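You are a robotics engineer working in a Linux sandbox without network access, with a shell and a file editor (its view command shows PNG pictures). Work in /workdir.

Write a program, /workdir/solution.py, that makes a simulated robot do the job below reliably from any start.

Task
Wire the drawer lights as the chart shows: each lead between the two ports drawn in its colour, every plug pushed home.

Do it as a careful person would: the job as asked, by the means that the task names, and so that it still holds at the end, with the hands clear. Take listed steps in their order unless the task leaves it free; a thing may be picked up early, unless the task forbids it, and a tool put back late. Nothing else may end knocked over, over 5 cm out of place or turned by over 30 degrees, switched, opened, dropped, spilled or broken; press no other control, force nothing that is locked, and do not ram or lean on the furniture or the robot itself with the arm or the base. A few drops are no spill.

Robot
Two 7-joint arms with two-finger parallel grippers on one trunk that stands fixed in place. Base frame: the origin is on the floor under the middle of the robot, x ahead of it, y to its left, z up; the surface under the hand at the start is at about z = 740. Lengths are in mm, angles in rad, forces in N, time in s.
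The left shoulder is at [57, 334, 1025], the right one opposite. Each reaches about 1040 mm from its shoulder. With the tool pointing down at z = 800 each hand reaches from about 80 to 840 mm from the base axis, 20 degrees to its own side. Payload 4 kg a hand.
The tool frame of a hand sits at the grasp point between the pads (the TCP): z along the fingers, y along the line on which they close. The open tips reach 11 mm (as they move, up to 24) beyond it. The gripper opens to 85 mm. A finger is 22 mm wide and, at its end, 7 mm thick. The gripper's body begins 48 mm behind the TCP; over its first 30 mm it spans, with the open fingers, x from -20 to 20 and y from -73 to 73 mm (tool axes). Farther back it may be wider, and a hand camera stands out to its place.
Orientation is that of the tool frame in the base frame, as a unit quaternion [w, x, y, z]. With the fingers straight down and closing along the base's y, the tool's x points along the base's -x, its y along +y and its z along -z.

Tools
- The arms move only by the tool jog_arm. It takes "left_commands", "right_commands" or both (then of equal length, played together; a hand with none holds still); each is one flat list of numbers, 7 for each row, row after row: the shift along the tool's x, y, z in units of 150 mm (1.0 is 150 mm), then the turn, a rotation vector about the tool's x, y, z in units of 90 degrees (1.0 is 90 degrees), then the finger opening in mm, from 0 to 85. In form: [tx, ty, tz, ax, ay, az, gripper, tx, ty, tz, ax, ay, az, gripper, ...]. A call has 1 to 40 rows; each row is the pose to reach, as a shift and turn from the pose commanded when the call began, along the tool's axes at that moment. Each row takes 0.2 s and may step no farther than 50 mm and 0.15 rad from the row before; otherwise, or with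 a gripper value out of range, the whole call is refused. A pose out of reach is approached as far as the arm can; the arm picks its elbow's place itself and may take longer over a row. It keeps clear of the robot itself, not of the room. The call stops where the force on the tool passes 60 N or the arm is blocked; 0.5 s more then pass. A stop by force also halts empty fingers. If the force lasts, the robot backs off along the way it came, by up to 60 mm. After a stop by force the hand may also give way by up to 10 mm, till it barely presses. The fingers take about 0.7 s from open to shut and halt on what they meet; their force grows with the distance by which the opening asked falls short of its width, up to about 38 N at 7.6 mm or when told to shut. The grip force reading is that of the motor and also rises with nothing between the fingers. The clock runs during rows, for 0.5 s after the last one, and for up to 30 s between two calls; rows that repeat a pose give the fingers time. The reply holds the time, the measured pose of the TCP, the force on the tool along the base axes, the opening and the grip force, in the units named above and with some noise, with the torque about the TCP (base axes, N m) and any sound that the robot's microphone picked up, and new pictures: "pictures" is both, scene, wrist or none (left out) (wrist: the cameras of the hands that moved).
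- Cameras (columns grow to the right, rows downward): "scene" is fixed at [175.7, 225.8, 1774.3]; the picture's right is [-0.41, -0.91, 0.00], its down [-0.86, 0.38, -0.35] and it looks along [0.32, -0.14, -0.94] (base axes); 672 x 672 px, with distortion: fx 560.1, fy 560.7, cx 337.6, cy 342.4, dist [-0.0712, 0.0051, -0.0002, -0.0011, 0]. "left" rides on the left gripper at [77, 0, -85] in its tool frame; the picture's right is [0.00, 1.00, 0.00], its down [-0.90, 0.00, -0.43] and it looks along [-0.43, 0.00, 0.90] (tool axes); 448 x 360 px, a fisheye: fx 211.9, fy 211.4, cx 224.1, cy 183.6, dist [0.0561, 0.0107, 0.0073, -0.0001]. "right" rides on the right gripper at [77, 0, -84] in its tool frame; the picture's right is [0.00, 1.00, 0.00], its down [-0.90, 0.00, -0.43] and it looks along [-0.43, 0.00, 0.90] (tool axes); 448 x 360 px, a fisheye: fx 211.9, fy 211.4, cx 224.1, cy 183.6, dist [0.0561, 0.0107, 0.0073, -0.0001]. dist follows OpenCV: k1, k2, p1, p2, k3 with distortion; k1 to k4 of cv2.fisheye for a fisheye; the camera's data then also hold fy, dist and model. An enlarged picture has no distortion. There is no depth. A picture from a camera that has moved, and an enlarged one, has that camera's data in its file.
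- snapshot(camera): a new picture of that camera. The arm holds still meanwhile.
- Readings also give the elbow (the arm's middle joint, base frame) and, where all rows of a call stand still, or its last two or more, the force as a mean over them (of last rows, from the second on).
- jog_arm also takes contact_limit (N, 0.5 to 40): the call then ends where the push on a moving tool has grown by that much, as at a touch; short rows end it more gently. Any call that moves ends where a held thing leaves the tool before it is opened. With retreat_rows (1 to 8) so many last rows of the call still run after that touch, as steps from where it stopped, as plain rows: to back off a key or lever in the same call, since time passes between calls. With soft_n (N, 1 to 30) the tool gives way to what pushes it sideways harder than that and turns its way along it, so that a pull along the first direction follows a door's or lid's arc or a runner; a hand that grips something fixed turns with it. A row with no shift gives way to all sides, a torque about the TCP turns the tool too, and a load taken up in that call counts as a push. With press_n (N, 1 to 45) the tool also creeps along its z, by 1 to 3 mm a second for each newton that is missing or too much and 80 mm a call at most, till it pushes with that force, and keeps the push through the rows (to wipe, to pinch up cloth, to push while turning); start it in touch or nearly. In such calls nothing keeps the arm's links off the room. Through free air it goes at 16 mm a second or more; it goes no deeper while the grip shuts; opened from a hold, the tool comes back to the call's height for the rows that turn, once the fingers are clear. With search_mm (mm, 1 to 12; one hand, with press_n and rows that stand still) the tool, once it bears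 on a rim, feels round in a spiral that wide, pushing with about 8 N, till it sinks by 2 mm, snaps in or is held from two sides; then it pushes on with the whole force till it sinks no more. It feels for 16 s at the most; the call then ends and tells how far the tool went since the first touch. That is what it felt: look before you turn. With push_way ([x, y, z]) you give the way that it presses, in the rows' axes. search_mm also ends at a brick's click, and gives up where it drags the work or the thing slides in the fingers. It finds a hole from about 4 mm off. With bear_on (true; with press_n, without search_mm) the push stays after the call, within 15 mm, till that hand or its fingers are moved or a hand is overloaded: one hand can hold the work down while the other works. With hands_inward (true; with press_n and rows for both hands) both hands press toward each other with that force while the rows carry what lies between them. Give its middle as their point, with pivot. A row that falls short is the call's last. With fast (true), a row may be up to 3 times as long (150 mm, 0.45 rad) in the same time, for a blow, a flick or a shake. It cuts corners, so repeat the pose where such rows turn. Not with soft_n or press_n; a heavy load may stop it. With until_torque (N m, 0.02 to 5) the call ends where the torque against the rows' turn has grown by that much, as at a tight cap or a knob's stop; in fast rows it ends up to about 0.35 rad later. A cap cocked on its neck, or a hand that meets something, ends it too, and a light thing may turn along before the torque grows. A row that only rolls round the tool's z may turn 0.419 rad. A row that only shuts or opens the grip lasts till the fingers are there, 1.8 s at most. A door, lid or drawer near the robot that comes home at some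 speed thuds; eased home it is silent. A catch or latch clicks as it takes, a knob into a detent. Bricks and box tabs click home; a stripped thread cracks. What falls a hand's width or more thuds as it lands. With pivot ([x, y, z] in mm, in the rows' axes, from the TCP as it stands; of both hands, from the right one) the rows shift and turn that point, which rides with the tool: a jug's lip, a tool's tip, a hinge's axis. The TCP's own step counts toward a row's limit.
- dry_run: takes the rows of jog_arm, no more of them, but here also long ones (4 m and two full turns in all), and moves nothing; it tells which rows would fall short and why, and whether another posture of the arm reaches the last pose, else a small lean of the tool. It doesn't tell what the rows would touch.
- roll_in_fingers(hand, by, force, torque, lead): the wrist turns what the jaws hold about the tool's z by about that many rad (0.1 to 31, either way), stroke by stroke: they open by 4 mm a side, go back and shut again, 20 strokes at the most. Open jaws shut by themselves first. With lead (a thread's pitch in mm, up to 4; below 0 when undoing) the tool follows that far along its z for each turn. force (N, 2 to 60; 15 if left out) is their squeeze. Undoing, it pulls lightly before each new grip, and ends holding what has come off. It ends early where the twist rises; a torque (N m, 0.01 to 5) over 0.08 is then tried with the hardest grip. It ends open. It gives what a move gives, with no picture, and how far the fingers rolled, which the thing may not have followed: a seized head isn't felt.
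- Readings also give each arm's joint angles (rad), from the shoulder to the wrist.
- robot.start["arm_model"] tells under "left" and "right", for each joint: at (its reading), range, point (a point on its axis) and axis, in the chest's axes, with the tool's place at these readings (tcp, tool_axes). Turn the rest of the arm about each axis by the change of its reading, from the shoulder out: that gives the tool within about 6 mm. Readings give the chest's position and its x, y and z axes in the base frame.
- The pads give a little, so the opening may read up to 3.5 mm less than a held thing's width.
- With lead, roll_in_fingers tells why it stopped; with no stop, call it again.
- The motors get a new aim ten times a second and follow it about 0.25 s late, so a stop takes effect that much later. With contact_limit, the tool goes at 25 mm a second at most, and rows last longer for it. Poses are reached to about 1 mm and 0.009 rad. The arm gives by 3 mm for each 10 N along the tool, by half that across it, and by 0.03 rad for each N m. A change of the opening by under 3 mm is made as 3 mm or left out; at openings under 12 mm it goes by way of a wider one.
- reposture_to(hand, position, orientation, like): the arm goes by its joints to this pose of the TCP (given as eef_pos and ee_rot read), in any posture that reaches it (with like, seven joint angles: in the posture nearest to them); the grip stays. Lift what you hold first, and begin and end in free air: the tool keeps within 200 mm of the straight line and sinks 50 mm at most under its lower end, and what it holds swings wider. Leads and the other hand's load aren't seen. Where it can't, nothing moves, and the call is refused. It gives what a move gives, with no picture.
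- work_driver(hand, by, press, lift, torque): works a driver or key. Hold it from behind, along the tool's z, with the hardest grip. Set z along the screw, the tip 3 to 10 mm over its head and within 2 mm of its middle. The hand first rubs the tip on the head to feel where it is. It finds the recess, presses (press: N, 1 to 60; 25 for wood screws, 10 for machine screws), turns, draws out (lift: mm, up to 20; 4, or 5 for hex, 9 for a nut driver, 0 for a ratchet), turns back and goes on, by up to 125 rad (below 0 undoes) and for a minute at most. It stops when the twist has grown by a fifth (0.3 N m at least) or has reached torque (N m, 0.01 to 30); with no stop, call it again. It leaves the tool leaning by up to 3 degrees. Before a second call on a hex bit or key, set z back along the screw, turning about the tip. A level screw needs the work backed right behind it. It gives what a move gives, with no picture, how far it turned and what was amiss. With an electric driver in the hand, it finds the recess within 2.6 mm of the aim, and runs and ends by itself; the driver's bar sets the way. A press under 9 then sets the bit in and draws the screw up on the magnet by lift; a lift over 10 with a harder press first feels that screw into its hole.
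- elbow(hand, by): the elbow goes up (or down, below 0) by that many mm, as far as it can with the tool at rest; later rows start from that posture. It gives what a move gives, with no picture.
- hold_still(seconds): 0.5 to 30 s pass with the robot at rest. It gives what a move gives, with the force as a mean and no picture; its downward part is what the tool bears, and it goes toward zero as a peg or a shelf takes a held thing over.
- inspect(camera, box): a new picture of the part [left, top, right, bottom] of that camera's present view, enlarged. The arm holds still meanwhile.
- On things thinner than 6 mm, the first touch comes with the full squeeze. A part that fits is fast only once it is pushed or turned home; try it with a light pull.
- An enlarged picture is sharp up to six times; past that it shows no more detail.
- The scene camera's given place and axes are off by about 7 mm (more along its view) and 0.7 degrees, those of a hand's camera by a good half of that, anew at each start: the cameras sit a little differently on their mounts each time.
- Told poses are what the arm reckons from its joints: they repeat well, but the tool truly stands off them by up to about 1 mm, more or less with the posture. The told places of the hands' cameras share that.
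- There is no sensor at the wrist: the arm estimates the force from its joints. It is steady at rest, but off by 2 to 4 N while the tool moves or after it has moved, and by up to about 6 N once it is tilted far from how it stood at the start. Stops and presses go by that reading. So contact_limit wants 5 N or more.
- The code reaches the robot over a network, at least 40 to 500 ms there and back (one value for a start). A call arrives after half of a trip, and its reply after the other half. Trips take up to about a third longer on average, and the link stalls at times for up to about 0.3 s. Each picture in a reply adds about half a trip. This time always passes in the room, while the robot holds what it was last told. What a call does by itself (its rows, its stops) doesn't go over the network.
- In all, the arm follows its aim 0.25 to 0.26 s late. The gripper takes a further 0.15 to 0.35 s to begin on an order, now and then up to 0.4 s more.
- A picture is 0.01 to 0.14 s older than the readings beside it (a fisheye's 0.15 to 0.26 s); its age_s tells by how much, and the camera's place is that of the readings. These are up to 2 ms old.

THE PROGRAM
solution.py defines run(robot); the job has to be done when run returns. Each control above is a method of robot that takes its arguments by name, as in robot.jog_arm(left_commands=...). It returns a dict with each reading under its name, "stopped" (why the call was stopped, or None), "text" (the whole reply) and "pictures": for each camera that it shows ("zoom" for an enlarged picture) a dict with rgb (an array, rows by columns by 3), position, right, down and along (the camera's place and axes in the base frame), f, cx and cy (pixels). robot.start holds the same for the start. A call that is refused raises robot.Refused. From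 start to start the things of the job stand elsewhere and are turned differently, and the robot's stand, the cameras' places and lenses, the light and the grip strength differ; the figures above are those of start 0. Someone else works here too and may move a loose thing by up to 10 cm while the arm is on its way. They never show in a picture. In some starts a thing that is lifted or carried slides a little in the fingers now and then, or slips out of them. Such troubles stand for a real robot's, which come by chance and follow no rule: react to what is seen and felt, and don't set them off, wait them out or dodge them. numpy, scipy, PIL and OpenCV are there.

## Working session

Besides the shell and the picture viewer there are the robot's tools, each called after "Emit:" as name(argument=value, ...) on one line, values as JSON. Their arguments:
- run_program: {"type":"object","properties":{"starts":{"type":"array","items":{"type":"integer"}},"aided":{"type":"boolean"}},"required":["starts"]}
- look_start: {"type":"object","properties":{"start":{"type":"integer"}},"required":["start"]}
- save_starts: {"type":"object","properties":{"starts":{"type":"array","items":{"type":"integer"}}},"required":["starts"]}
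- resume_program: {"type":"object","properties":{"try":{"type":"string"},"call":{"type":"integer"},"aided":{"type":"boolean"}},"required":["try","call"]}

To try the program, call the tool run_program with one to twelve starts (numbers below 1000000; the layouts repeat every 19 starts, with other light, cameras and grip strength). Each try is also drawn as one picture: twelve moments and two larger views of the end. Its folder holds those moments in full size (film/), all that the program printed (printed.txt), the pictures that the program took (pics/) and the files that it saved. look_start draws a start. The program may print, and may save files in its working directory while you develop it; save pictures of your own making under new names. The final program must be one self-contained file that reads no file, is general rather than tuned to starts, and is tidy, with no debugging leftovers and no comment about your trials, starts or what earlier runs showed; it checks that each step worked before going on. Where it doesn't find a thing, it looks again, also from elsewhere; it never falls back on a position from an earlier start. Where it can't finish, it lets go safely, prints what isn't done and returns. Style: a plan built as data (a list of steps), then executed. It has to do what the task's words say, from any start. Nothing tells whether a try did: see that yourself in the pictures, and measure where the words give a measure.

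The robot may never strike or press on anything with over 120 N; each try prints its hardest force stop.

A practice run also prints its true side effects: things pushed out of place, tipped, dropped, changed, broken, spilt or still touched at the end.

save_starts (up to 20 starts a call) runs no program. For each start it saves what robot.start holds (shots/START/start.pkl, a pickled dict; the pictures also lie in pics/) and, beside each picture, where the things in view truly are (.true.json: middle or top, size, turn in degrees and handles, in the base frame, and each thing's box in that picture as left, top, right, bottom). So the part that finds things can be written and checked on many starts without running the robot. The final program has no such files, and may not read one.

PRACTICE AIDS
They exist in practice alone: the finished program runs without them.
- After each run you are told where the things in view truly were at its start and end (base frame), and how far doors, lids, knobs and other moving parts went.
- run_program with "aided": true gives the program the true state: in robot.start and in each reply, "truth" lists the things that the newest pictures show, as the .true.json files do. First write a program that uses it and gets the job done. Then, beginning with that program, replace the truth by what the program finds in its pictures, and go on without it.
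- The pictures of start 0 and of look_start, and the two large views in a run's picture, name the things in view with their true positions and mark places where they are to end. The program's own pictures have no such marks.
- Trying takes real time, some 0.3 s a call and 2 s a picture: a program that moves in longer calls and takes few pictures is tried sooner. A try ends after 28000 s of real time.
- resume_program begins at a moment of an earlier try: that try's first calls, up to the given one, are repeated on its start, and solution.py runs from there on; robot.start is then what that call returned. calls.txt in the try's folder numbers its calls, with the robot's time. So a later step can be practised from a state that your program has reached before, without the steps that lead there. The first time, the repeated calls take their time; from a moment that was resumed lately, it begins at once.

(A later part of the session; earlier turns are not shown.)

```bash
cd /workdir && cat src/g_job.py
```

```text
# ---------------------------------------------------------------- the job

LEASH = 270.0             # a plug stays where it lies while the other end of its lead is this near
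LOOP = 200.0              # a wired lead hangs over the table up to this far before the rail
HOME_GAP = 1.8            # a plug that seems to stand out farther than this is not home

Move = namedtuple("Move", "cost plug grasp hold number stations")    # with no port's number, only a shift
Step = namedtuple("Step", "what action arguments tries")


class Job:
    """What is known of the scene, and the actions that the plan's steps name."""

    def __init__(self, robot):
        self.left, self.right = self.arms = [Arm(robot, "left"), Arm(robot, "right")]
        self.Refused = robot.Refused
        self.rail = None
        self.holes = {}           # arm name: the ports that this arm's camera saw
        self.loose = []           # the loose plugs, as last seen
        self.cables = {colour: np.zeros((0, 3)) for colour in COLOURS}    # points that each lead covers
        self.failures = []        # plugs and places on cables that could not be taken
        self.in_hand = None       # the colour of the lead that was taken last

    def use(self, arm):
        """Get the other arm out of the way."""
        for other in self.arms:
            if other is not arm:
                other.park()
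        return arm

    def arm_for(self, along):
        return self.use(self.left if along > 0.0 else self.right)

    # -- getting to know the scene

    def ready_arms(self):
        for arm in self.arms:
            arm.travel(arm.home)
        for arm in self.arms:
            arm.take_working_posture()

    def calibrate(self, arm, stride):
        """Find the ports with this arm's camera, and the table's height with its fingertips."""
        sightings = survey_rail(self.use(arm), stride)
        self.rail = rail = Rail(calibrate(arm, *sightings))
        flat = self.look_over(arm.side * 150.0)
        covered = cv2.GaussianBlur(np.max(list(flat.shares.values()), axis=0), (0, 0), 15.0)
        cost = (covered + (rail.before(flat.points) < 45.0) + ~flat.seen
                + 1e-4 * np.linalg.norm(flat.points - rail.place(60.0, arm.side * 150.0, 0.0), axis=-1))
        spot = Pose(flat.points[np.unravel_index(cost.argmin(), cost.shape)], rail.yaw)
        arm.travel(spot.at_height(rail.table + FINGERTIP + 18.0), grip=0.0)
        if arm.jog(arm.rows_through([spot.at_height(rail.table + FINGERTIP - 10.0)], 1.5), contact_limit=6.0):
            raise Trouble("the table was not felt")
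        table = arm.pose.at[2] - FINGERTIP
        arm.move(spot.at_height(table + 120.0), grip=NARROW)
        print(arm.name, 'table seen', self.rail.table.round(1), 'felt', table.round(1), arm.mount.round(2))  # dev
        if abs(table - rail.table) > 5.0:
            raise Trouble("the fingers met something other than the table")
        self.holes[arm.name] = calibrate(arm, *sightings, table + PORT_HEIGHT)
        print(arm.name, 'mount', arm.mount.round(2), np.array(sorted(self.holes[arm.name], key=lambda p: -p[1])).round(1).T)  # dev

    def read_chart(self):
        """Join the ports that the two cameras saw and give each the colour that the chart shows."""
        seen = []
        for name, hole in sorted(((name, hole) for name, holes in self.holes.items() for hole in holes),
                                 key=lambda sighting: -sighting[1][1]):
            if not seen or any(np.linalg.norm(hole - other) > 10.0 for other in seen[-1].values()):
                seen.append({})
            seen[-1][name] = hole
        holes = [np.mean(list(places.values()), axis=0) for places in seen]
        self.rail = rail = Rail(holes)
        middle = (rail.along(holes[0]) + rail.along(holes[-1])) / 2.0
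        for shift, distance in ((0, 450), (-90, 430), (90, 430), (0, 520), (-170, 480), (170, 480)):
            arm = self.arm_for(middle + shift - 120.0)
            chart = rail.place(-200.0, middle + shift, 130.0)
            arm.travel(arm.facing(chart, distance, Pose(None, rail.yaw, 35.0), dip=-8.0), grip=85.0)
            order = chart_order(arm.zoom_ahead(-120, -154, 120, 86))
            print('chart', len(holes), order)  # dev
            if len(order) == len(holes):
                rail.ports = [Port(*port) for port in zip(holes, order, seen)]
                return
        raise Trouble(f"no chart with {len(holes)} ports was found")

    def look_over(self, along, before=125.0):
        """Map the table from above and bring what is known of the leads up to date."""
        arm, rail = self.arm_for(along), self.rail
        pose = Pose(rail.place(before, along, 245.0), rail.yaw)
        while arm.overreach(pose):
            pose = pose.shifted(10.0 * unit((arm.home.at + [60.0, 0.0, 0.0] - pose.at) * [1.0, 1.0, 0.0]))
        arm.travel(pose, grip=NARROW)
        view = arm.zoom_ahead(-110, -184, 110, 36)
        flat = TableMap(view, rail, rail.place(175.0, along, BARREL_RADIUS), rail.yaw, 175, 200)
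        self.loose = [plug for plug in self.loose if not flat.shows(plug.at)]
        for colour, known in self.cables.items():
            self.loose += [plug for plug, _ in find_plugs(flat, colour, 1.1) if flat.shows(plug.at)]
            covered = flat.points[::2, ::2][flat.shares[colour][::2, ::2] > 0.5]
            self.cables[colour] = np.vstack([known[~view.sees_past_fingers(known)], covered])
        return flat

    def stations(self, shift=0.0):
        """Places along the rail from which the whole table is seen."""
        first, last = (self.rail.along(self.rail.ports[n].at) for n in (0, -1))
        return np.clip(np.linspace(first - 50.0, last + 50.0, 4) + shift, last - 60.0, first + 40.0)

    def map_leads(self):
        for along in self.stations():
            self.look_over(along)
        print('loose', [(p.colour, *p.at[:2].round().tolist(), round(p.yaw)) for p in self.loose])  # dev

    def failed_at(self, plug, radius=20.0):
        return sum(other.colour == plug.colour and np.linalg.norm(other.at - plug.at) < radius
                   for other in self.failures)

    def find(self, colour):
        """The loose plugs of a colour, each with its score, and a map that shows them.  They are looked
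        for where they should be, then everywhere, from other places and less strictly."""
        rail = self.rail
        known = [rail.along(plug.at) for plug in self.loose if plug.colour == colour]
        tied = [rail.along(anchor) for anchor in rail.anchors_of(colour)]
        expected = np.mean(known or tied or [0.0])
        expected = np.clip(expected, tied[0] - 220.0, tied[0] + 220.0) if tied else expected
        for shift, before, least in ((0.0, 125.0, 1.05), (90.0, 70.0, 0.85), (-90.0, 170.0, 0.55)):
            places = sorted(self.stations(shift), key=lambda along: abs(along - expected))
            for along in [expected + shift / 3.0] + [a for a in places if not tied or abs(a - tied[0]) < 480.0]:
                flat = self.look_over(along, before)
                found = [(plug, score) for plug, score in find_plugs(flat, colour, max(least, 0.7))
                         if flat.shows(plug.at, 14.0) and rail.before(plug.at) > 20.0]
                print(' find', colour, round(along), [(*p.at[:2].round().tolist(), round(p.yaw), round(s, 2), *np.round(flat.clutter(p)).tolist()) for p, s in found])  # dev
                if any(score - 0.12 * self.failed_at(plug) > least for plug, score in found):
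                    return found[:3], flat
        self.failures = []
        raise Trouble(f"no loose {colour} plug was found")

    # -- deciding

    def burial(self, point, colours):
        """How badly a plug at this point lies under these leads, once they are wired."""
        rail, count = self.rail, 0
        for colour in colours:
            left, right = (rail.along(rail.ports[n].at) for n in rail.numbers_of(colour))
            count += right - 30.0 < rail.along(point) < left + 30.0 and rail.before(point) < LOOP
        return count * (3.0 if rail.before(point) < 85.0 else 1.0)

    def trailing_place(self, plug, other, port):
        """Where the other plug of a lead comes to lie when this one is taken to a port."""
        rail, at = self.rail, other.at
        for end in (port - LANE * rail.inward, port + (TAIL_END - BARREL) * rail.inward):
            at = end + (at - end) * min(1.0, LEASH / np.linalg.norm(at - end))
        folded = np.clip(1.5 - abs(rail.along(at - port)) / 100.0, 0.0, 1.0)
        return at + 0.6 * folded * rail.before(plug.at) * rail.inward

    def lead_order(self):
        """The leads that are still to wire, so that the fewest plugs are taken from under wired leads."""
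        rail = self.rail
        colours = list(dict.fromkeys(port.colour for port in rail.ports))
        done = frozenset(colour for colour in colours if len(rail.anchors_of(colour)) == 2)

        @functools.lru_cache(maxsize=None)
        def hardship(colour, earlier):
            pairs = itertools.permutations([plug for plug in self.loose if plug.colour == colour], 2)
            return min((self.burial(plug.at, earlier)
                        + self.burial(self.trailing_place(plug, other, rail.ports[n].at), earlier)
                        for plug, other in pairs for n in rail.numbers_of(colour)), default=0.0)

        return min(itertools.permutations(colour for colour in colours if colour not in done),
                   key=lambda order: sum(hardship(c, done.union(order[:k])) for k, c in enumerate(order)))

    def clear_spot(self, arm, colour, along):
        """A pose at which this arm can lay a plug down on bare table, about there along the rail."""
        rail = self.rail
        others = np.vstack([points for name, points in self.cables.items() if name != colour])
        anchors = rail.anchors_of(colour)

        def cost(pose):
            spot = pose.at - (FINGERTIP - BARREL_RADIUS) * UP
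            crowd = np.exp(-np.sum((others - spot) ** 2, axis=1) / 900.0).sum()
            strain = sum(2.0 * max(np.linalg.norm(spot - anchor) - LEASH, 0.0)
                         + 0.3 * max(130.0 - abs(rail.along(spot - anchor)), 0.0) for anchor in anchors)
            return (crowd + strain + 0.06 * abs(rail.along(spot) - along) + 0.05 * abs(rail.before(spot) - LANE)
                    + 10.0 * self.failed_at(Plug(colour, spot, UP), 40.0) + 10.0 * arm.overreach(pose))

        left, right = (rail.along(rail.ports[n].at) for n in (0, -1))
        spots = [rail.place(before, place, FINGERTIP) for before in range(110, 201, 15)
                 for place in np.arange(max(along - 195.0, right - 30.0), min(along + 195.0, left + 30.0), 15.0)]
        swings = [np.clip(sum(0.3 * rail.along(spot - anchor) for anchor in anchors), -60.0, 60.0) for spot in spots]
        return min((Pose(spot, rail.yaw + swing) for spot, swing in zip(spots, swings)), key=cost)

    def grasps(self, plug, turns=(0.0, 360.0, -360.0)):
        """The grasps that reach a plug on the table, each with its cost and pose."""
        for arm, pitch, turn in itertools.product(self.arms, (0.0, 6.0, 12.0, -6.0, -12.0), turns):
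            grasp = Grasp(arm, plug.yaw + turn, pitch, 0.0)
            low = grasp_pose(plug, grasp, self.rail.table)
            if abs(grasp.yaw) < 215.0 and not arm.overreach(low) and arm.overreach(low.shifted(100.0 * UP)) < 15.0:
                yield 0.8 * abs(pitch) + 0.1 * max(abs(grasp.yaw) - 70.0, 0.0), grasp, low

    def lean_at_port(self, arm, tip, pitch, port):
        """The most upright pose in which the arm puts that point of its tool into the port, or None."""
        poses = (Pose(None, self.rail.yaw, pitch, -arm.side * roll).putting(tip, port + PIN * self.rail.inward)
                 for roll in (0.0, 8.0, 16.0, 24.0))
        return next((pose for pose in poses if not arm.overreach(pose)), None)

    def wirings(self, plug, other):
        """The moves that take a plug straight to a free port of its colour."""
        rail = self.rail
        numbers = [n for n in rail.numbers_of(plug.colour) if n not in rail.wired]
        wired = {port.colour for port in rail.ports if len(rail.anchors_of(port.colour)) == 2}
        for number, (cost, grasp, low) in itertools.product(numbers, self.grasps(plug)):
            port = rail.ports[number].at
            end = self.lean_at_port(grasp.arm, plug.into(low).tip, grasp.pitch, port)
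            if end is None:
                continue
            cost += 0.3 * abs(end.roll) - 0.005 * grasp.arm.side * end.at[1]
            if other and len(numbers) == 2:
                on_left = (plug.at - other.at) @ heading(plug.yaw + 90.0) > 0.0
                rest = self.trailing_place(plug, other, port)
                cost += (8.0 * (on_left != (number == numbers[0])) + 6.0 * (on_left != (rail.along(port - other.at) > 0.0))
                         + 12.0 * self.burial(rest, wired) + 0.3 * max(70.0 - rail.before(rest), 0.0))
            stations = [low, low.shifted(55.0 * UP), end.shifted(25.0 * UP), end]
            yield Move(cost, plug, grasp._replace(roll=end.roll), None, number, stations)

    def shifts(self, plug, flat, along):
        """The moves that draw a plug by its cable to a clear place, about there along the rail."""
        rail = self.rail

        def hindrance(hold):
            ahead, aside = flat.near(hold)
            under = (np.abs(ahead + GRIP_BACK) < 13.0) & (aside < 18.0)
            others = sum(share[under & ((aside > 5.0) | (colour != plug.colour))].sum()
                         for colour, share in flat.shares.items())
            return (0.3 * others + 0.2 * np.linalg.norm(hold.at - plug.at) + 40.0 * self.failed_at(hold, 10.0)
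                    + 200.0 * rail.cramps(hold.at - GRIP_BACK * hold.axis, hold.yaw))

        hold = min(flat.cable_behind(plug)[1:], key=hindrance)
        spots = {arm: self.clear_spot(arm, plug.colour, along) for arm in self.arms}
        for cost, grasp, low in self.grasps(hold, (0.0, 180.0, -180.0)):
            spot = spots[grasp.arm]
            spot = spot._replace(at=spot.at - 35.0 * heading(spot.yaw), yaw=grasp.yaw + wrap(spot.yaw - hold.yaw))
            stations = [low, low.shifted(55.0 * UP), spot.shifted(55.0 * UP), spot]
            yield Move(cost + 0.1 * abs(spot.yaw) + 0.05 * abs(rail.along(spot.at) - along), plug, grasp, hold, None,
                       stations)

    def choose(self, colour):
        """The best next move for a lead that the arms can make."""
        found, flat = self.find(colour)
        rail, moves = self.rail, []
        for plug, score in found:
            over, beside = flat.clutter(plug)
            failed = self.failed_at(plug)
            doubt = 20.0 * failed + 300.0 * max(min(1.15, found[0][1] - 0.1) - score, 0.0)
            other = next((other for other, _ in found if other is not plug), None)
            wirings = list(self.wirings(plug, other))
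            if failed < 2 and not rail.cramps(plug.at - GRIP_BACK * plug.axis, plug.yaw):
                moves += [m._replace(cost=m.cost + doubt + min(over, 40.0) + 0.1 * min(beside, 100.0)) for m in wirings]
            shifts = self.shifts(plug, flat, rail.along(plug.at) if wirings else 0.0)
            moves += [move._replace(cost=move.cost + doubt + 150.0) for move in shifts]
        for move in sorted(moves, key=lambda move: move.cost):
            arm = self.use(move.grasp.arm)
            if arm.can_reach(*arm.route(move.stations[0]), *move.stations[1:]):
                return move
        self.failures += [plug for plug, _ in found]
        raise Trouble(f"the {colour} plug is out of reach")

    # -- acting

    def plug_in(self, colour, count):
        """Go on with a lead until so many of its plugs are home."""
        rail, self.in_hand = self.rail, colour
        while len(rail.anchors_of(colour)) < count:
            move = self.choose(colour)
            print(' take', colour, move.plug.at.round(), move.grasp.arm.name, np.round(move.grasp[1:]), 'port', move.number, 'cost', round(move.cost), 'clock', move.grasp.arm.reply['clock'])  # dev
            self.failures += [move.plug] + [move.hold] * bool(move.hold)
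            if move.hold:
                pinch_cable(move.grasp, move.hold, rail)
                self.lay_down(move.grasp.arm, move.stations[-1])
                raise Trouble("the plug was drawn to a clear place first")
            held = pick(move.grasp, move.plug, rail)
            self.loose = [plug for plug in self.loose if np.linalg.norm(plug.at - move.plug.at) > 10.0]
            arm, port = move.grasp.arm, rail.ports[move.number]
            insert(move.grasp, held, port.seen.get(arm.name, port.at), rail)
            self.failures = []
            rail.wired.add(move.number)
            gap = gap_at_port(arm, colour, port.seen.get(arm.name, port.at), rail)
            if "snap" not in arm.heard or gap is None or gap > HOME_GAP:
                self.check_port(move.number)

    def look_at_port(self, number, aside):
        """How far the plug stands out of this port, seen from above it; None if it is not seen."""
        rail, port = self.rail, self.rail.ports[number]
        arm = self.arm_for(rail.along(port.at))
        place = port.seen.get(arm.name, port.at)
        above = place - 70.0 * rail.inward + aside * rail.leftward + 160.0 * UP
        poses = [Pose(None, rail.yaw, pitch).putting(arm.camera_at, above) for pitch in (5.0, 15.0, 25.0)]
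        arm.travel(min(poses, key=arm.overreach), grip=NARROW)
        return gap_at_port(arm, port.colour, place, rail)

    def check_port(self, number):
        """See that a wired port holds its plug all the way home.  In doubt feel for it and push again."""
        rail, port = self.rail, self.rail.ports[number]
        if number not in rail.wired:
            raise Trouble("it has no plug yet")
        for pushes in range(3):
            gap = self.look_at_port(number, 0.0)
            gap = self.look_at_port(number, 45.0 * np.sign(rail.along(port.at))) if gap is None else gap
            if (pushes > 0 if gap is None else gap < HOME_GAP):
                return
            arm = self.arm_for(rail.along(port.at))
            place = port.seen.get(arm.name, port.at)
            lean = self.lean_at_port(arm, FINGERTIPS - [PIN_TIP, 0.0, 0.0], 0.0, place)
            if not push_again(arm, port.colour, place, gap or 0.0, lean.roll if lean else -24.0 * arm.side, rail):
                rail.wired.discard(number)
                raise Trouble(f"the {port.colour} plug has come out")
        raise Trouble(f"the {port.colour} plug does not go home")

    def lay_down(self, arm, spot):
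        lay_down(arm, spot, self.rail)
        self.loose = [plug for plug in self.loose if plug.colour != self.in_hand]
        self.loose.append(Plug(self.in_hand, arm.aim.at_height(self.rail.table).at, heading(arm.aim.yaw)))

    def clear_hands(self):
        for arm in self.arms:
            arm.park()

    def recover(self):
        """Lay down whatever is held and lift the hands off the work."""
        for arm in self.arms:
            if arm.grip == 0.0 and arm.reading("opening") > CABLE_RADIUS:
                spot = self.clear_spot(arm, self.in_hand, self.rail.along(arm.pose.at))
                self.lay_down(arm, spot._replace(yaw=arm.aim.yaw + np.clip(spot.yaw - arm.aim.yaw, -120.0, 120.0)))
            elif arm.aim.at[2] < TABLE_Z + 100.0:
                arm.set_grip(max(arm.grip, NARROW))
                arm.jog(arm.rows_through([arm.aim.at_height(TABLE_Z + 110.0)], 12.0))
                arm.aim = arm.pose


# ---------------------------------------------------------------- the plan

def survey_plan(job, attempt):
    stride = 110.0 - 25.0 * attempt
    return [Step("finding the ports with the left hand", job.calibrate, (job.left, stride), 3),
            Step("finding the ports with the right hand", job.calibrate, (job.right, stride), 3),
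            Step("reading the chart", job.read_chart, (), 1),
            Step("finding the leads", job.map_leads, (), 2)]


def wiring_plan(job):
    wiring = [Step(f"plug {count} of the {colour} lead", job.plug_in, (colour, count), 10)
              for colour in job.lead_order() for count in (1, 2)]
    checks = [Step(f"port {number + 1} from the left ({port.colour})", job.check_port, (number,), 2)
              for number, port in enumerate(job.rail.ports)]
    return wiring + checks + [Step("clearing the hands", job.clear_hands, (), 3)]


def execute(job, plan, skip_failed=False):
    """Run the steps in order, each until it works or its tries are used up.  Returns those not done."""
    undone = []
    for step in plan:
        print('STEP', step.what)  # dev
        for _ in range(step.tries * (skip_failed or not undone)):
            try:
                step.action(*step.arguments)
                break
            except (Trouble, job.Refused) as trouble:
                print(f"{step.what}: {trouble}")
                job.recover()
        else:
            undone.append(step.what)
    return undone


def run(robot):
    job = Job(robot)
    execute(job, [Step("readying the arms", job.ready_arms, (), 2)])
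    for attempt in range(3):
        undone = execute(job, survey_plan(job, attempt))
        if not undone:
            break
    for _ in range(0 if undone else 3):
        undone = execute(job, wiring_plan(job), skip_failed=True)
        if not undone:
            break
    execute(job, [Step("clearing the hands", job.clear_hands, (), 2)])
    print("Not done: " + "; ".join(undone) if undone else "All leads are wired.")
```

```bash
cd /workdir && cat dev_rec.py mont.py resume.sh calls.py tr.py st.py sub.py t9.py lint.py; ls runs/018_start0 runs/018_start7; ls shots; ls pics | head; ls v | head -50; nproc; free -g
```

```text
import pickle,builtins,base64,copy,sys,types
def _dump(job):
    d={k:v for k,v in job.__dict__.items() if k not in('left','right','arms','Refused')}
    def plain(v):
        if isinstance(v,Rail): return ('Rail',plain(v.__dict__))
        if isinstance(v,tuple) and hasattr(v,'_fields'): return ('nt',type(v).__name__,[plain(x) for x in v])
        if isinstance(v,list): return [plain(x) for x in v]
        if isinstance(v,dict): return {k:plain(x) for k,x in v.items()}
        if isinstance(v,np.ndarray) and v.ndim==2 and len(v)>20: return v.astype(np.float16)
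        return copy.deepcopy(v)
    arms=[{k:(dict(v,rgb=np.zeros(v['rgb'].shape[:2]+(0,))) if k=='lens' else v) for k,v in a.__dict__.items() if k not in('robot','reply')} for a in job.arms]
    return pickle.dumps((plain(d),plain(arms)))
def _load(blob,robot):
    def back(v):
        if isinstance(v,tuple) and v[:1]==('Rail',):
            r=Rail.__new__(Rail); r.__dict__.update(back(v[1])); return r
        if isinstance(v,tuple) and v[:1]==('nt',): return globals()[v[1]](*[back(x) for x in v[2]])
        if isinstance(v,list): return [back(x) for x in v]
        if isinstance(v,dict): return {k:back(x) for k,x in v.items()}
        if isinstance(v,np.ndarray) and v.dtype==np.float16: return v.astype(float)
        return v
    d,arms=map(back,pickle.loads(base64.b64decode(blob)))
    job=Job.__new__(Job); job.__dict__.update(d); job.arms=[]; job.Refused=robot.Refused
    for s in arms:
        a=Arm.__new__(Arm); a.__dict__.update(s); a.robot=robot; job.arms.append(a)
    job.left,job.right=job.arms; _JOB[:]=[job]
    r=robot.hold_still(seconds=0.5)
    for a in job.arms: a.reply=r
    return job
_JOB=[]
_init=Job.__init__
def _init2(s,r): _init(s,r); _JOB[:]=[s]
Job.__init__=_init2
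class _Rec:
    def __init__(s,r): s.r=r; s.start=r.start; s.Refused=r.Refused; s.log=[('start',{},s.strip(r.start))]; s.states={}
    def strip(s,r):
        r=dict(r); r['pictures']={k:{a:(b if a!='rgb' else cv2.imencode('.png',b)[1]) for a,b in p.items()} for k,p in (r.get('pictures') or {}).items()}; return r
    def __getattr__(s,n):
        def f(**kw):
            if _JOB: s.states[len(s.log)-1]=_dump(_JOB[0])
            try: r=getattr(s.r,n)(**kw)
            except s.r.Refused as e:
                s.log.append((n,kw,{'refused':str(e)})); raise
            s.log.append((n,kw,s.strip(r))); return r
        return f
_run=run
def run(robot):
    rec=_Rec(robot); globals()['REC']=rec
    def pr(*a,**k):
        builtins.print(f'[{len(rec.log)-1}]',*a,file=open('dev.txt','a'),**k)
        if str(a[0]).startswith(('Not done','All leads')): builtins.print(*a)
    globals()['print']=pr
    try: (experiment(_load(STATE,rec)) if 'STATE' in globals() else _run(rec))
    finally:
        pickle.dump(rec.log,open('rec.pkl','wb')); pickle.dump(rec.states,open('states.pkl','wb'))
import sys,pickle,numpy as np,cv2
def mont(ims,cols):
    h=max(i.shape[0] for i in ims); w=max(i.shape[1] for i in ims)
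    rows=(len(ims)+cols-1)//cols
    o=np.zeros((rows*h,cols*w,3),np.uint8)
    for k,i in enumerate(ims):
        o[k//cols*h:k//cols*h+i.shape[0],k%cols*w:k%cols*w+i.shape[1]]=i
    return o
def save(n,im): cv2.imwrite(n,im[...,::-1])
def load(n): return cv2.imread(n)[...,::-1].copy()
def S(i): return pickle.load(open(f'/workdir/shots/{i}/start.pkl','rb'))
import glob
def lastrun():
    return sorted(glob.glob('/workdir/runs/*'),key=lambda s:int(s.split('/')[-1].split('_')[0]))[-1]
def LOG(r=None): return pickle.load(open((r or lastrun())+'/log.pkl','rb'))
def fit(im,w=448): return cv2.resize(im,(w,int(im.shape[0]*w/im.shape[1])),interpolation=cv2.INTER_AREA)
def REC(r):
    L=pickle.load(open(f'/workdir/runs/{r}/rec.pkl','rb'))
    return L
def pic(e,k='zoom'):
    p=dict(e[2]['pictures'][k]); p['rgb']=cv2.imdecode(p['rgb'],1); return p
def tag(im,t):
    im=im.copy(); cv2.putText(im,str(t),(4,16),0,.55,(0,0,0),3); cv2.putText(im,str(t),(4,16),0,.55,(255,255,0),1); return im
import re
def mounts(r):
    txt=open(f'/workdir/runs/{r}/dev.txt').read()
    return {h:np.array([float(x) for x in m.split()]) for h,m in re.findall(r'(left|right) mount \[(.*?)\]',txt)}
# resume.sh RUN CALL experiment.py
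cd /workdir; python -c "
import pickle,base64
print('STATE=',base64.b64encode(pickle.load(open('runs/$1/states.pkl','rb'))[$2]))" > /tmp/state.py; cat $3 >> /tmp/state.py; sh build.sh /tmp/state.py
import sys
from mont import *
L=REC(sys.argv[1])
for i in range(int(sys.argv[2]),min(int(sys.argv[3])+1,len(L))):
    n,kw,r=L[i]
    h='left' if ('left_commands' in kw or kw.get('hand')=='left' or kw.get('camera')=='left') else 'right'
    o={k:v for k,v in kw.items() if 'commands' not in k and k not in('hand','camera','box')}
    if 'clock' in r and h+'_eef_pos' in r:
        c=kw.get(h+'_commands',[]); extra=[l for l in r['text'].splitlines() if l.startswith(('heard','note')) or 'short' in l]
        print(i,n,h[0],len(c)//7,o,r['clock'],r[h+'_eef_pos'],'F',r[h+'_contact_force'],'op',r[h+'_opening'],(r[h+'_joint angles'],r[h+'_elbow']) if len(sys.argv)>4 else '',(r['stopped'] or '')[:150],extra or '')
    else: print(i,n,h[0],r.get('text','')[:200] if n!='inspect' else '')
import sys,re,glob,collections
tot=collections.Counter()
for d in sorted(glob.glob(f'runs/{sys.argv[1]}_start*'),key=lambda s:int(s.split('start')[1])):
    c=collections.Counter()
    for l in open(d+'/dev.txt'):
        m=re.match(r'\[\d+\] (plug \d|port \d+|finding|reading|clearing|readying).*?: (.*)',l)
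        if m:
            t=re.sub(r'\[.*','',m.group(2)); t=re.sub(r'\b(orange|red|yellow|blue|green|purple|black|left|right)\b','X',t); t=re.sub(r'\d+','N',t)
            c[t.strip()[:60]]+=1
        if '  search' in l: c['(search)']+=1
        if ' take ' in l: c['(take)']+=1
    print(d.split('/')[1],'takes',c['(take)'],'troubles',sum(v for k,v in c.items() if k[0]!='('),open(d+'/printed.txt').read().strip()[-90:]); tot+=c
for k,v in tot.most_common(): print(v,k)
import sys,re,glob,numpy as np
def nums(s): return [float(x) for x in re.findall(r'-?\d+\.?\d*(?:e-?\d+)?',s)]
rows=[]
for d in sorted(glob.glob(f'runs/{sys.argv[1]}_start*')):
    L=open(d+'/dev.txt').read().splitlines(); out=[]
    for i,l in enumerate(L):
        if ' take ' in l: take=l
        if 'hole off' in l:
            seq=[]; 
            for m in L[i+1:]:
                if 'push' in m:
                    v=nums(m.split('push')[1]); seq.append(('p',v[1:4],v[4:7],'snap' in m))
                elif 'search' in m: v=nums(m.split('search')[1]); seq.append(('s',v[0:3],v[3:6],'snap' in m))
                elif 'eased' in m: v=nums(m.split('eased')[1]); seq.append(('e',v[0:3],v[3:6],0))
                else: break
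            if seq: rows.append((d[-1],l.split()[0],'left' in take,seq))
if __name__=='__main__':
  first=np.array([[*r[3][0][1],*r[3][0][2],r[2]] for r in rows])
  for lo,hi in ((-9,0),(0,.8),(.8,1.5),(1.5,2.2),(2.2,3),(3,5),(5,12)):
    s=first[(first[:,0]>lo)&(first[:,0]<=hi)]
    if len(s): print(lo,hi,len(s),'y,z mean',s[:,1:3].mean(0).round(2),'sd',s[:,1:3].std(0).round(2),'F',s[:,3:6].mean(0).round(1),'left',s[:,6].mean().round(2))
  S=np.array([[*r[3][0][1],*r[3][1][1],r[2]] for r in rows if len(r[3])>1 and r[3][1][0]=='s'])
  ok=(S[:,3]>3)&(np.abs(S[:,4:6]).max(1)<3)
  for a in (0,1): s=S[ok&(S[:,6]==a)]; print('found by search',a,len(s),s[:,3:6].mean(0).round(2),s[:,3:6].std(0).round(2))
  print(S[~ok].round(1))
  for st in sorted({r[0] for r in rows}):
    print(st,[max(-p[2][0] for p in r[3] if p[0]=='p' and not p[3]).__round__() if any(p[0]=='p' and not p[3] for p in r[3]) else 0 for r in rows if r[0]==st and any(p[3] for p in r[3])], 'no snap',[r[1] for r in rows if r[0]==st and r[3][-1][0]=='e' and not any(p[3] for p in r[3])])
def sub(f,a,b):
    f='/workdir/src/'+f; s=open(f).read(); assert s.count(a)==1,(f,a,s.count(a)); open(f,'w').write(s.replace(a,b))
def between(f,a,b,new):
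    f='/workdir/src/'+f; s=open(f).read(); i=s.index(a); j=s.index(b,i) if b else len(s); open(f,'w').write(s[:i]+new+s[j:])
from lib import *
from mont import *
import time,types
L=REC('015_start6'); M=mounts('015_start6')
print(chart_order(View(pic(L[90]),M['right'])) if L[90][0]=='inspect' else L[90][0])
st=L[0][2]; st=dict(st); st['pictures']={k:dict(p,rgb=cv2.imdecode(p['rgb'],1)) for k,p in st['pictures'].items()}
robot=types.SimpleNamespace(start=st,Refused=Exception)
job=Job(robot)
ys=np.array([525,450,405,325,280,202,135,65,23,-19,-61,-103,-175,-242])-150
holes=[np.array([555.,y,774.]) for y in ys]
job.rail=rail=Rail(holes)
rail.ports=[Port(h,c,{}) for h,c in zip(holes,'orange orange red red yellow blue green yellow blue green purple black purple black'.split())]
for a in job.arms:
    a.mount=M[a.name]; a.travel=lambda *a,**k:None; a.can_reach=lambda *a:True; a.park=lambda:None
def feed(i):
    for a in job.arms: a.zoom_ahead=lambda *x: View(pic(L[i]),M[L[i][1]['camera']])
ins=[i for i in range(91,105) if L[i][0]=='inspect']
for i,al in zip(ins,job.stations()):
    feed(i); job.look_over(al)
print([(p.colour,p.at[:2].round(),round(p.yaw)) for p in job.loose],{k:len(v) for k,v in job.cables.items()})
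t=time.time(); print(job.lead_order(),time.time()-t)
rail.wired={13,11,12}
feed([i for i in range(244,248) if L[i][0]=='inspect'][0])
job.loose=[Plug('purple',np.array([450,-320,746.]),heading(0))]
t=time.time(); m=job.choose('purple'); print(m.cost,m.plug,m.grasp[1:],m.hold,m.number,m.stations[-1],time.time()-t)
found,flat=job.find('purple'); v=flat.view; im=cv2.resize(v.rgb,None,fx=2,fy=2)
for p in flat.cable_behind(found[0][0]): cv2.circle(im,tuple((2*v.project(p.at)+.5).astype(int)),2,(255,255,0),-1)
cv2.circle(im,tuple((2*v.project(m.hold.at)).astype(int)),7,(255,0,0),1)
cv2.circle(im,tuple((2*v.project(m.stations[-1].at-[0,0,18])).astype(int)),12,(255,0,0),2)
save('v/a.png',im)
import ast,sys,builtins
src=open(sys.argv[1] if len(sys.argv)>1 else 'lib.py').read(); t=ast.parse(src)
defd=set(dir(builtins))
for n in ast.walk(t):
    if isinstance(n,(ast.FunctionDef,ast.ClassDef)): defd.add(n.name)
    if isinstance(n,ast.arg): defd.add(n.arg)
    if isinstance(n,ast.Name) and isinstance(n.ctx,ast.Store): defd.add(n.id)
    if isinstance(n,ast.alias): defd.add(n.asname or n.name)
    if isinstance(n,ast.ExceptHandler) and n.name: defd.add(n.name)
used={n.id for n in ast.walk(t) if isinstance(n,ast.Name) and isinstance(n.ctx,ast.Load)}|{n.attr for n in ast.walk(t) if isinstance(n,ast.Attribute) and isinstance(n.ctx,ast.Load)}
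print('undefined',sorted(n.id for n in ast.walk(t) if isinstance(n,ast.Name) and n.id not in defd))
print('unused',sorted(defd-used-set(dir(builtins))))
print('long',[i+1 for i,l in enumerate(src.splitlines()) if len(l)>120 and not l.endswith('# dev')])
runs/018_start0:
calls.txt
dev.txt
film.png
printed.txt
solution.py
states.pkl

runs/018_start7:
calls.txt
dev.txt
film.png
printed.txt
solution.py
0
1
10
11
12
13
14
15
16
17
18
2
3
4
5
6
7
8
9
a.png
b.png
s0.png
s1.png
s2.png
s3.png
2
               total        used        free      shared  buff/cache   available
Mem:               3           0           3           0           0           3
Swap:              0           0           0
```

View /workdir/start0/pics/000_scene.png

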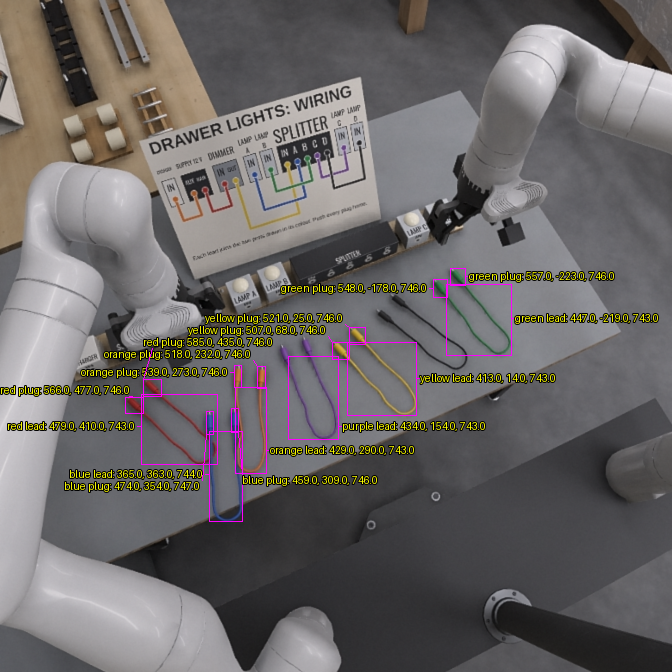

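```bash
cd /workdir && du -sh runs/* | tail -40; ls runs/*/rec.pkl runs/*/states.pkl; ls shots/0 shots/1; python tr.py 018
```

```text
6.4M	runs/002_start0
12M	runs/003_start0
5.0M	runs/004_start1
716K	runs/004_start10
732K	runs/004_start3
13M	runs/005_start0
1.2M	runs/006_start0
12M	runs/007_start10
9.7M	runs/007_start6
12M	runs/007_start7
2.0M	runs/008_start15
12M	runs/008_start2
6.4M	runs/009_start15
12M	runs/009_start18
2.4M	runs/010_start15
17M	runs/011_start0
18M	runs/012_start0
9.1M	runs/013_start0
1.8M	runs/014_start0
14M	runs/015_start0
5.8M	runs/015_start6
1.8M	runs/016_start0
16M	runs/017_start6
32M	runs/018_start0
1.3M	runs/018_start1
23M	runs/018_start3
33M	runs/018_start4
55M	runs/018_start6
1.2M	runs/018_start7
40M	runs/018_start8
21M	runs/018_start9
4.4M	runs/019_start9
3.3M	runs/020_start1
runs/007_start10/rec.pkl
runs/007_start6/rec.pkl
runs/007_start7/rec.pkl
runs/008_start15/rec.pkl
runs/008_start2/rec.pkl
runs/009_start15/rec.pkl
runs/009_start18/rec.pkl
runs/010_start15/rec.pkl
runs/011_start0/rec.pkl
runs/012_start0/rec.pkl
runs/012_start0/states.pkl
runs/013_start0/rec.pkl
runs/013_start0/states.pkl
runs/014_start0/rec.pkl
runs/014_start0/states.pkl
runs/015_start0/rec.pkl
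runs/015_start0/states.pkl
runs/015_start6/states.pkl
runs/016_start0/rec.pkl
runs/016_start0/states.pkl
runs/017_start6/rec.pkl
runs/017_start6/states.pkl
runs/018_start0/states.pkl
runs/018_start3/states.pkl
runs/018_start4/states.pkl
runs/018_start6/rec.pkl
runs/018_start6/states.pkl
runs/018_start8/states.pkl
runs/018_start9/states.pkl
runs/019_start9/rec.pkl
runs/019_start9/states.pkl
runs/020_start1/rec.pkl
runs/020_start1/states.pkl
shots/0:
pics
start.pkl

shots/1:
pics
start.pkl
018_start0 takes 19 troubles 12 Not done: port 3 from the left (red)
018_start1 takes 50 troubles 45 All leads are wired.
018_start3 takes 19 troubles 5 All leads are wired.
018_start4 takes 18 troubles 11 Not done: port 7 from the left (green)
018_start6 takes 17 troubles 3 All leads are wired.
018_start7 takes 43 troubles 36 Not done: plug 2 of the purple lead; port 11 from the left (purple)
018_start8 takes 45 troubles 39 Not done: plug 2 of the orange lead; port 2 from the left (orange)
018_start9 takes 16 troubles 2 All leads are wired.
227 (take)
65 (search)
33 the X arm met something on its way to
23 the plug was drawn to a clear place first
23 the fingers missed the X cable
17 it has no plug yet
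15 the X plug does not go home
11 the X plug could not be measured
10 no X plug lies where it was seen
8 the X plug does not lie as it seemed
6 the X plug has shifted in the fingers
2 the X arm fell short of
2 the fingers shut to N mm, not on the X plug alone
2 the X plug has come out
1 no loose X plug was found
```

```bash
cd /workdir && cat x7.py; cat runs/020_start1/dev.txt; cat x6.py | head -60; ls -la runs/020_start1 runs/019_start9
```

```text
def experiment(job):
    robot=job.left.robot; arm=job.right
    t=job.left.pose.at
    def show():
        arm.look_at(job.left.pose.at-[0,0,10],70.)
        robot.snapshot(camera='left')
    arm.travel(arm.facing(t,300.,Pose(None,70.,50.)))
    show()
    job.left.set_grip(85.); show(); print(job.left.reading('contact_force'))
    job.left.jog(job.left.rows_through([job.left.aim.shifted(60*UP)],5.),contact_limit=6.); show(); print(job.left.reading('contact_force'),job.left.pose)
[9] [1.9, -1.4, -0.6]
[13] [3.1, -1.1, 0.0] Pose(at=array([437.7, 190.3, 908.8]), yaw=np.float64(-8.261328950479644), pitch=np.float64(-0.13085499577764073), roll=np.float64(0.22042229840858496))

def experiment(job):
    rail=job.rail; arm=job.right; number=NUMBER
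    port=rail.ports[number]; place=port.seen.get(arm.name,port.at)
    held=Plug(port.colour,np.array(HELD[:3]),unit(np.array(HELD[3:])))
    pose=level_pose(held,rail.yaw,0.)
    held,hole=aim_at_port(arm,held,place,pose,rail)
    pose=level_pose(held,rail.yaw,0.)
    for y,z in [(0,z) for z in (0,.5,1,1.5,2,2.5,3,-.5,-1,-1.5)]+[(y,1) for y in (.5,1,1.5,-.5,-1,-1.5)]:
        push=Push(arm,held,hole+np.array([0,y,z]),pose,rail)
        arm.settle(push.pose_at(-2.5),held.tip,step=4.)
        t0=push.tip-hole
        arm.jog(arm.rows_through([push.pose_at(9.)],2.)+[push.pose_at(9.)])
        print(y,z,'from',t0.round(1),'to',(push.tip-hole).round(1),arm.reading('contact_force'),arm.reading('wrist_torque'),np.round(arm.pose[1:],1),arm.heard)
        arm.jog(arm.rows_through([push.pose_at(-6.)],3.))
    aim_at_port(arm,held,place,pose,rail)
runs/019_start9:
total 4456
drwxr-xr-x  2 agent agent    4096 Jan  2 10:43 .
drwxr-xr-x 35 agent agent    4096 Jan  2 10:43 ..
-rw-r--r--  1 agent agent    5423 Jan  1  1970 calls.txt
-rw-r--r--  1 agent agent    1977 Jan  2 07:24 dev.txt
-rw-r--r--  1 agent agent 1093347 Jan  1  1970 film.png
-rw-r--r--  1 agent agent       0 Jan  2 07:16 printed.txt
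-rw-r--r--  1 agent agent  784514 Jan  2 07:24 rec.pkl
-rw-r--r--  1 agent agent  121026 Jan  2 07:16 solution.py
-rw-r--r--  1 agent agent 2539333 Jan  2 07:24 states.pkl

runs/020_start1:
total 3348
drwxr-xr-x  2 agent agent    4096 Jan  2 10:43 .
drwxr-xr-x 35 agent agent    4096 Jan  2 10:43 ..
-rw-r--r--  1 agent agent   13371 Jan  1  1970 calls.txt
-rw-r--r--  1 agent agent     196 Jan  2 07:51 dev.txt
-rw-r--r--  1 agent agent 1136496 Jan  1  1970 film.png
-rw-r--r--  1 agent agent       0 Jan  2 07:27 printed.txt
-rw-r--r--  1 agent agent 1672284 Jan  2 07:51 rec.pkl
-rw-r--r--  1 agent agent  121450 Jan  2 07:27 solution.py
-rw-r--r--  1 agent agent  461258 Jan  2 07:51 states.pkl
```

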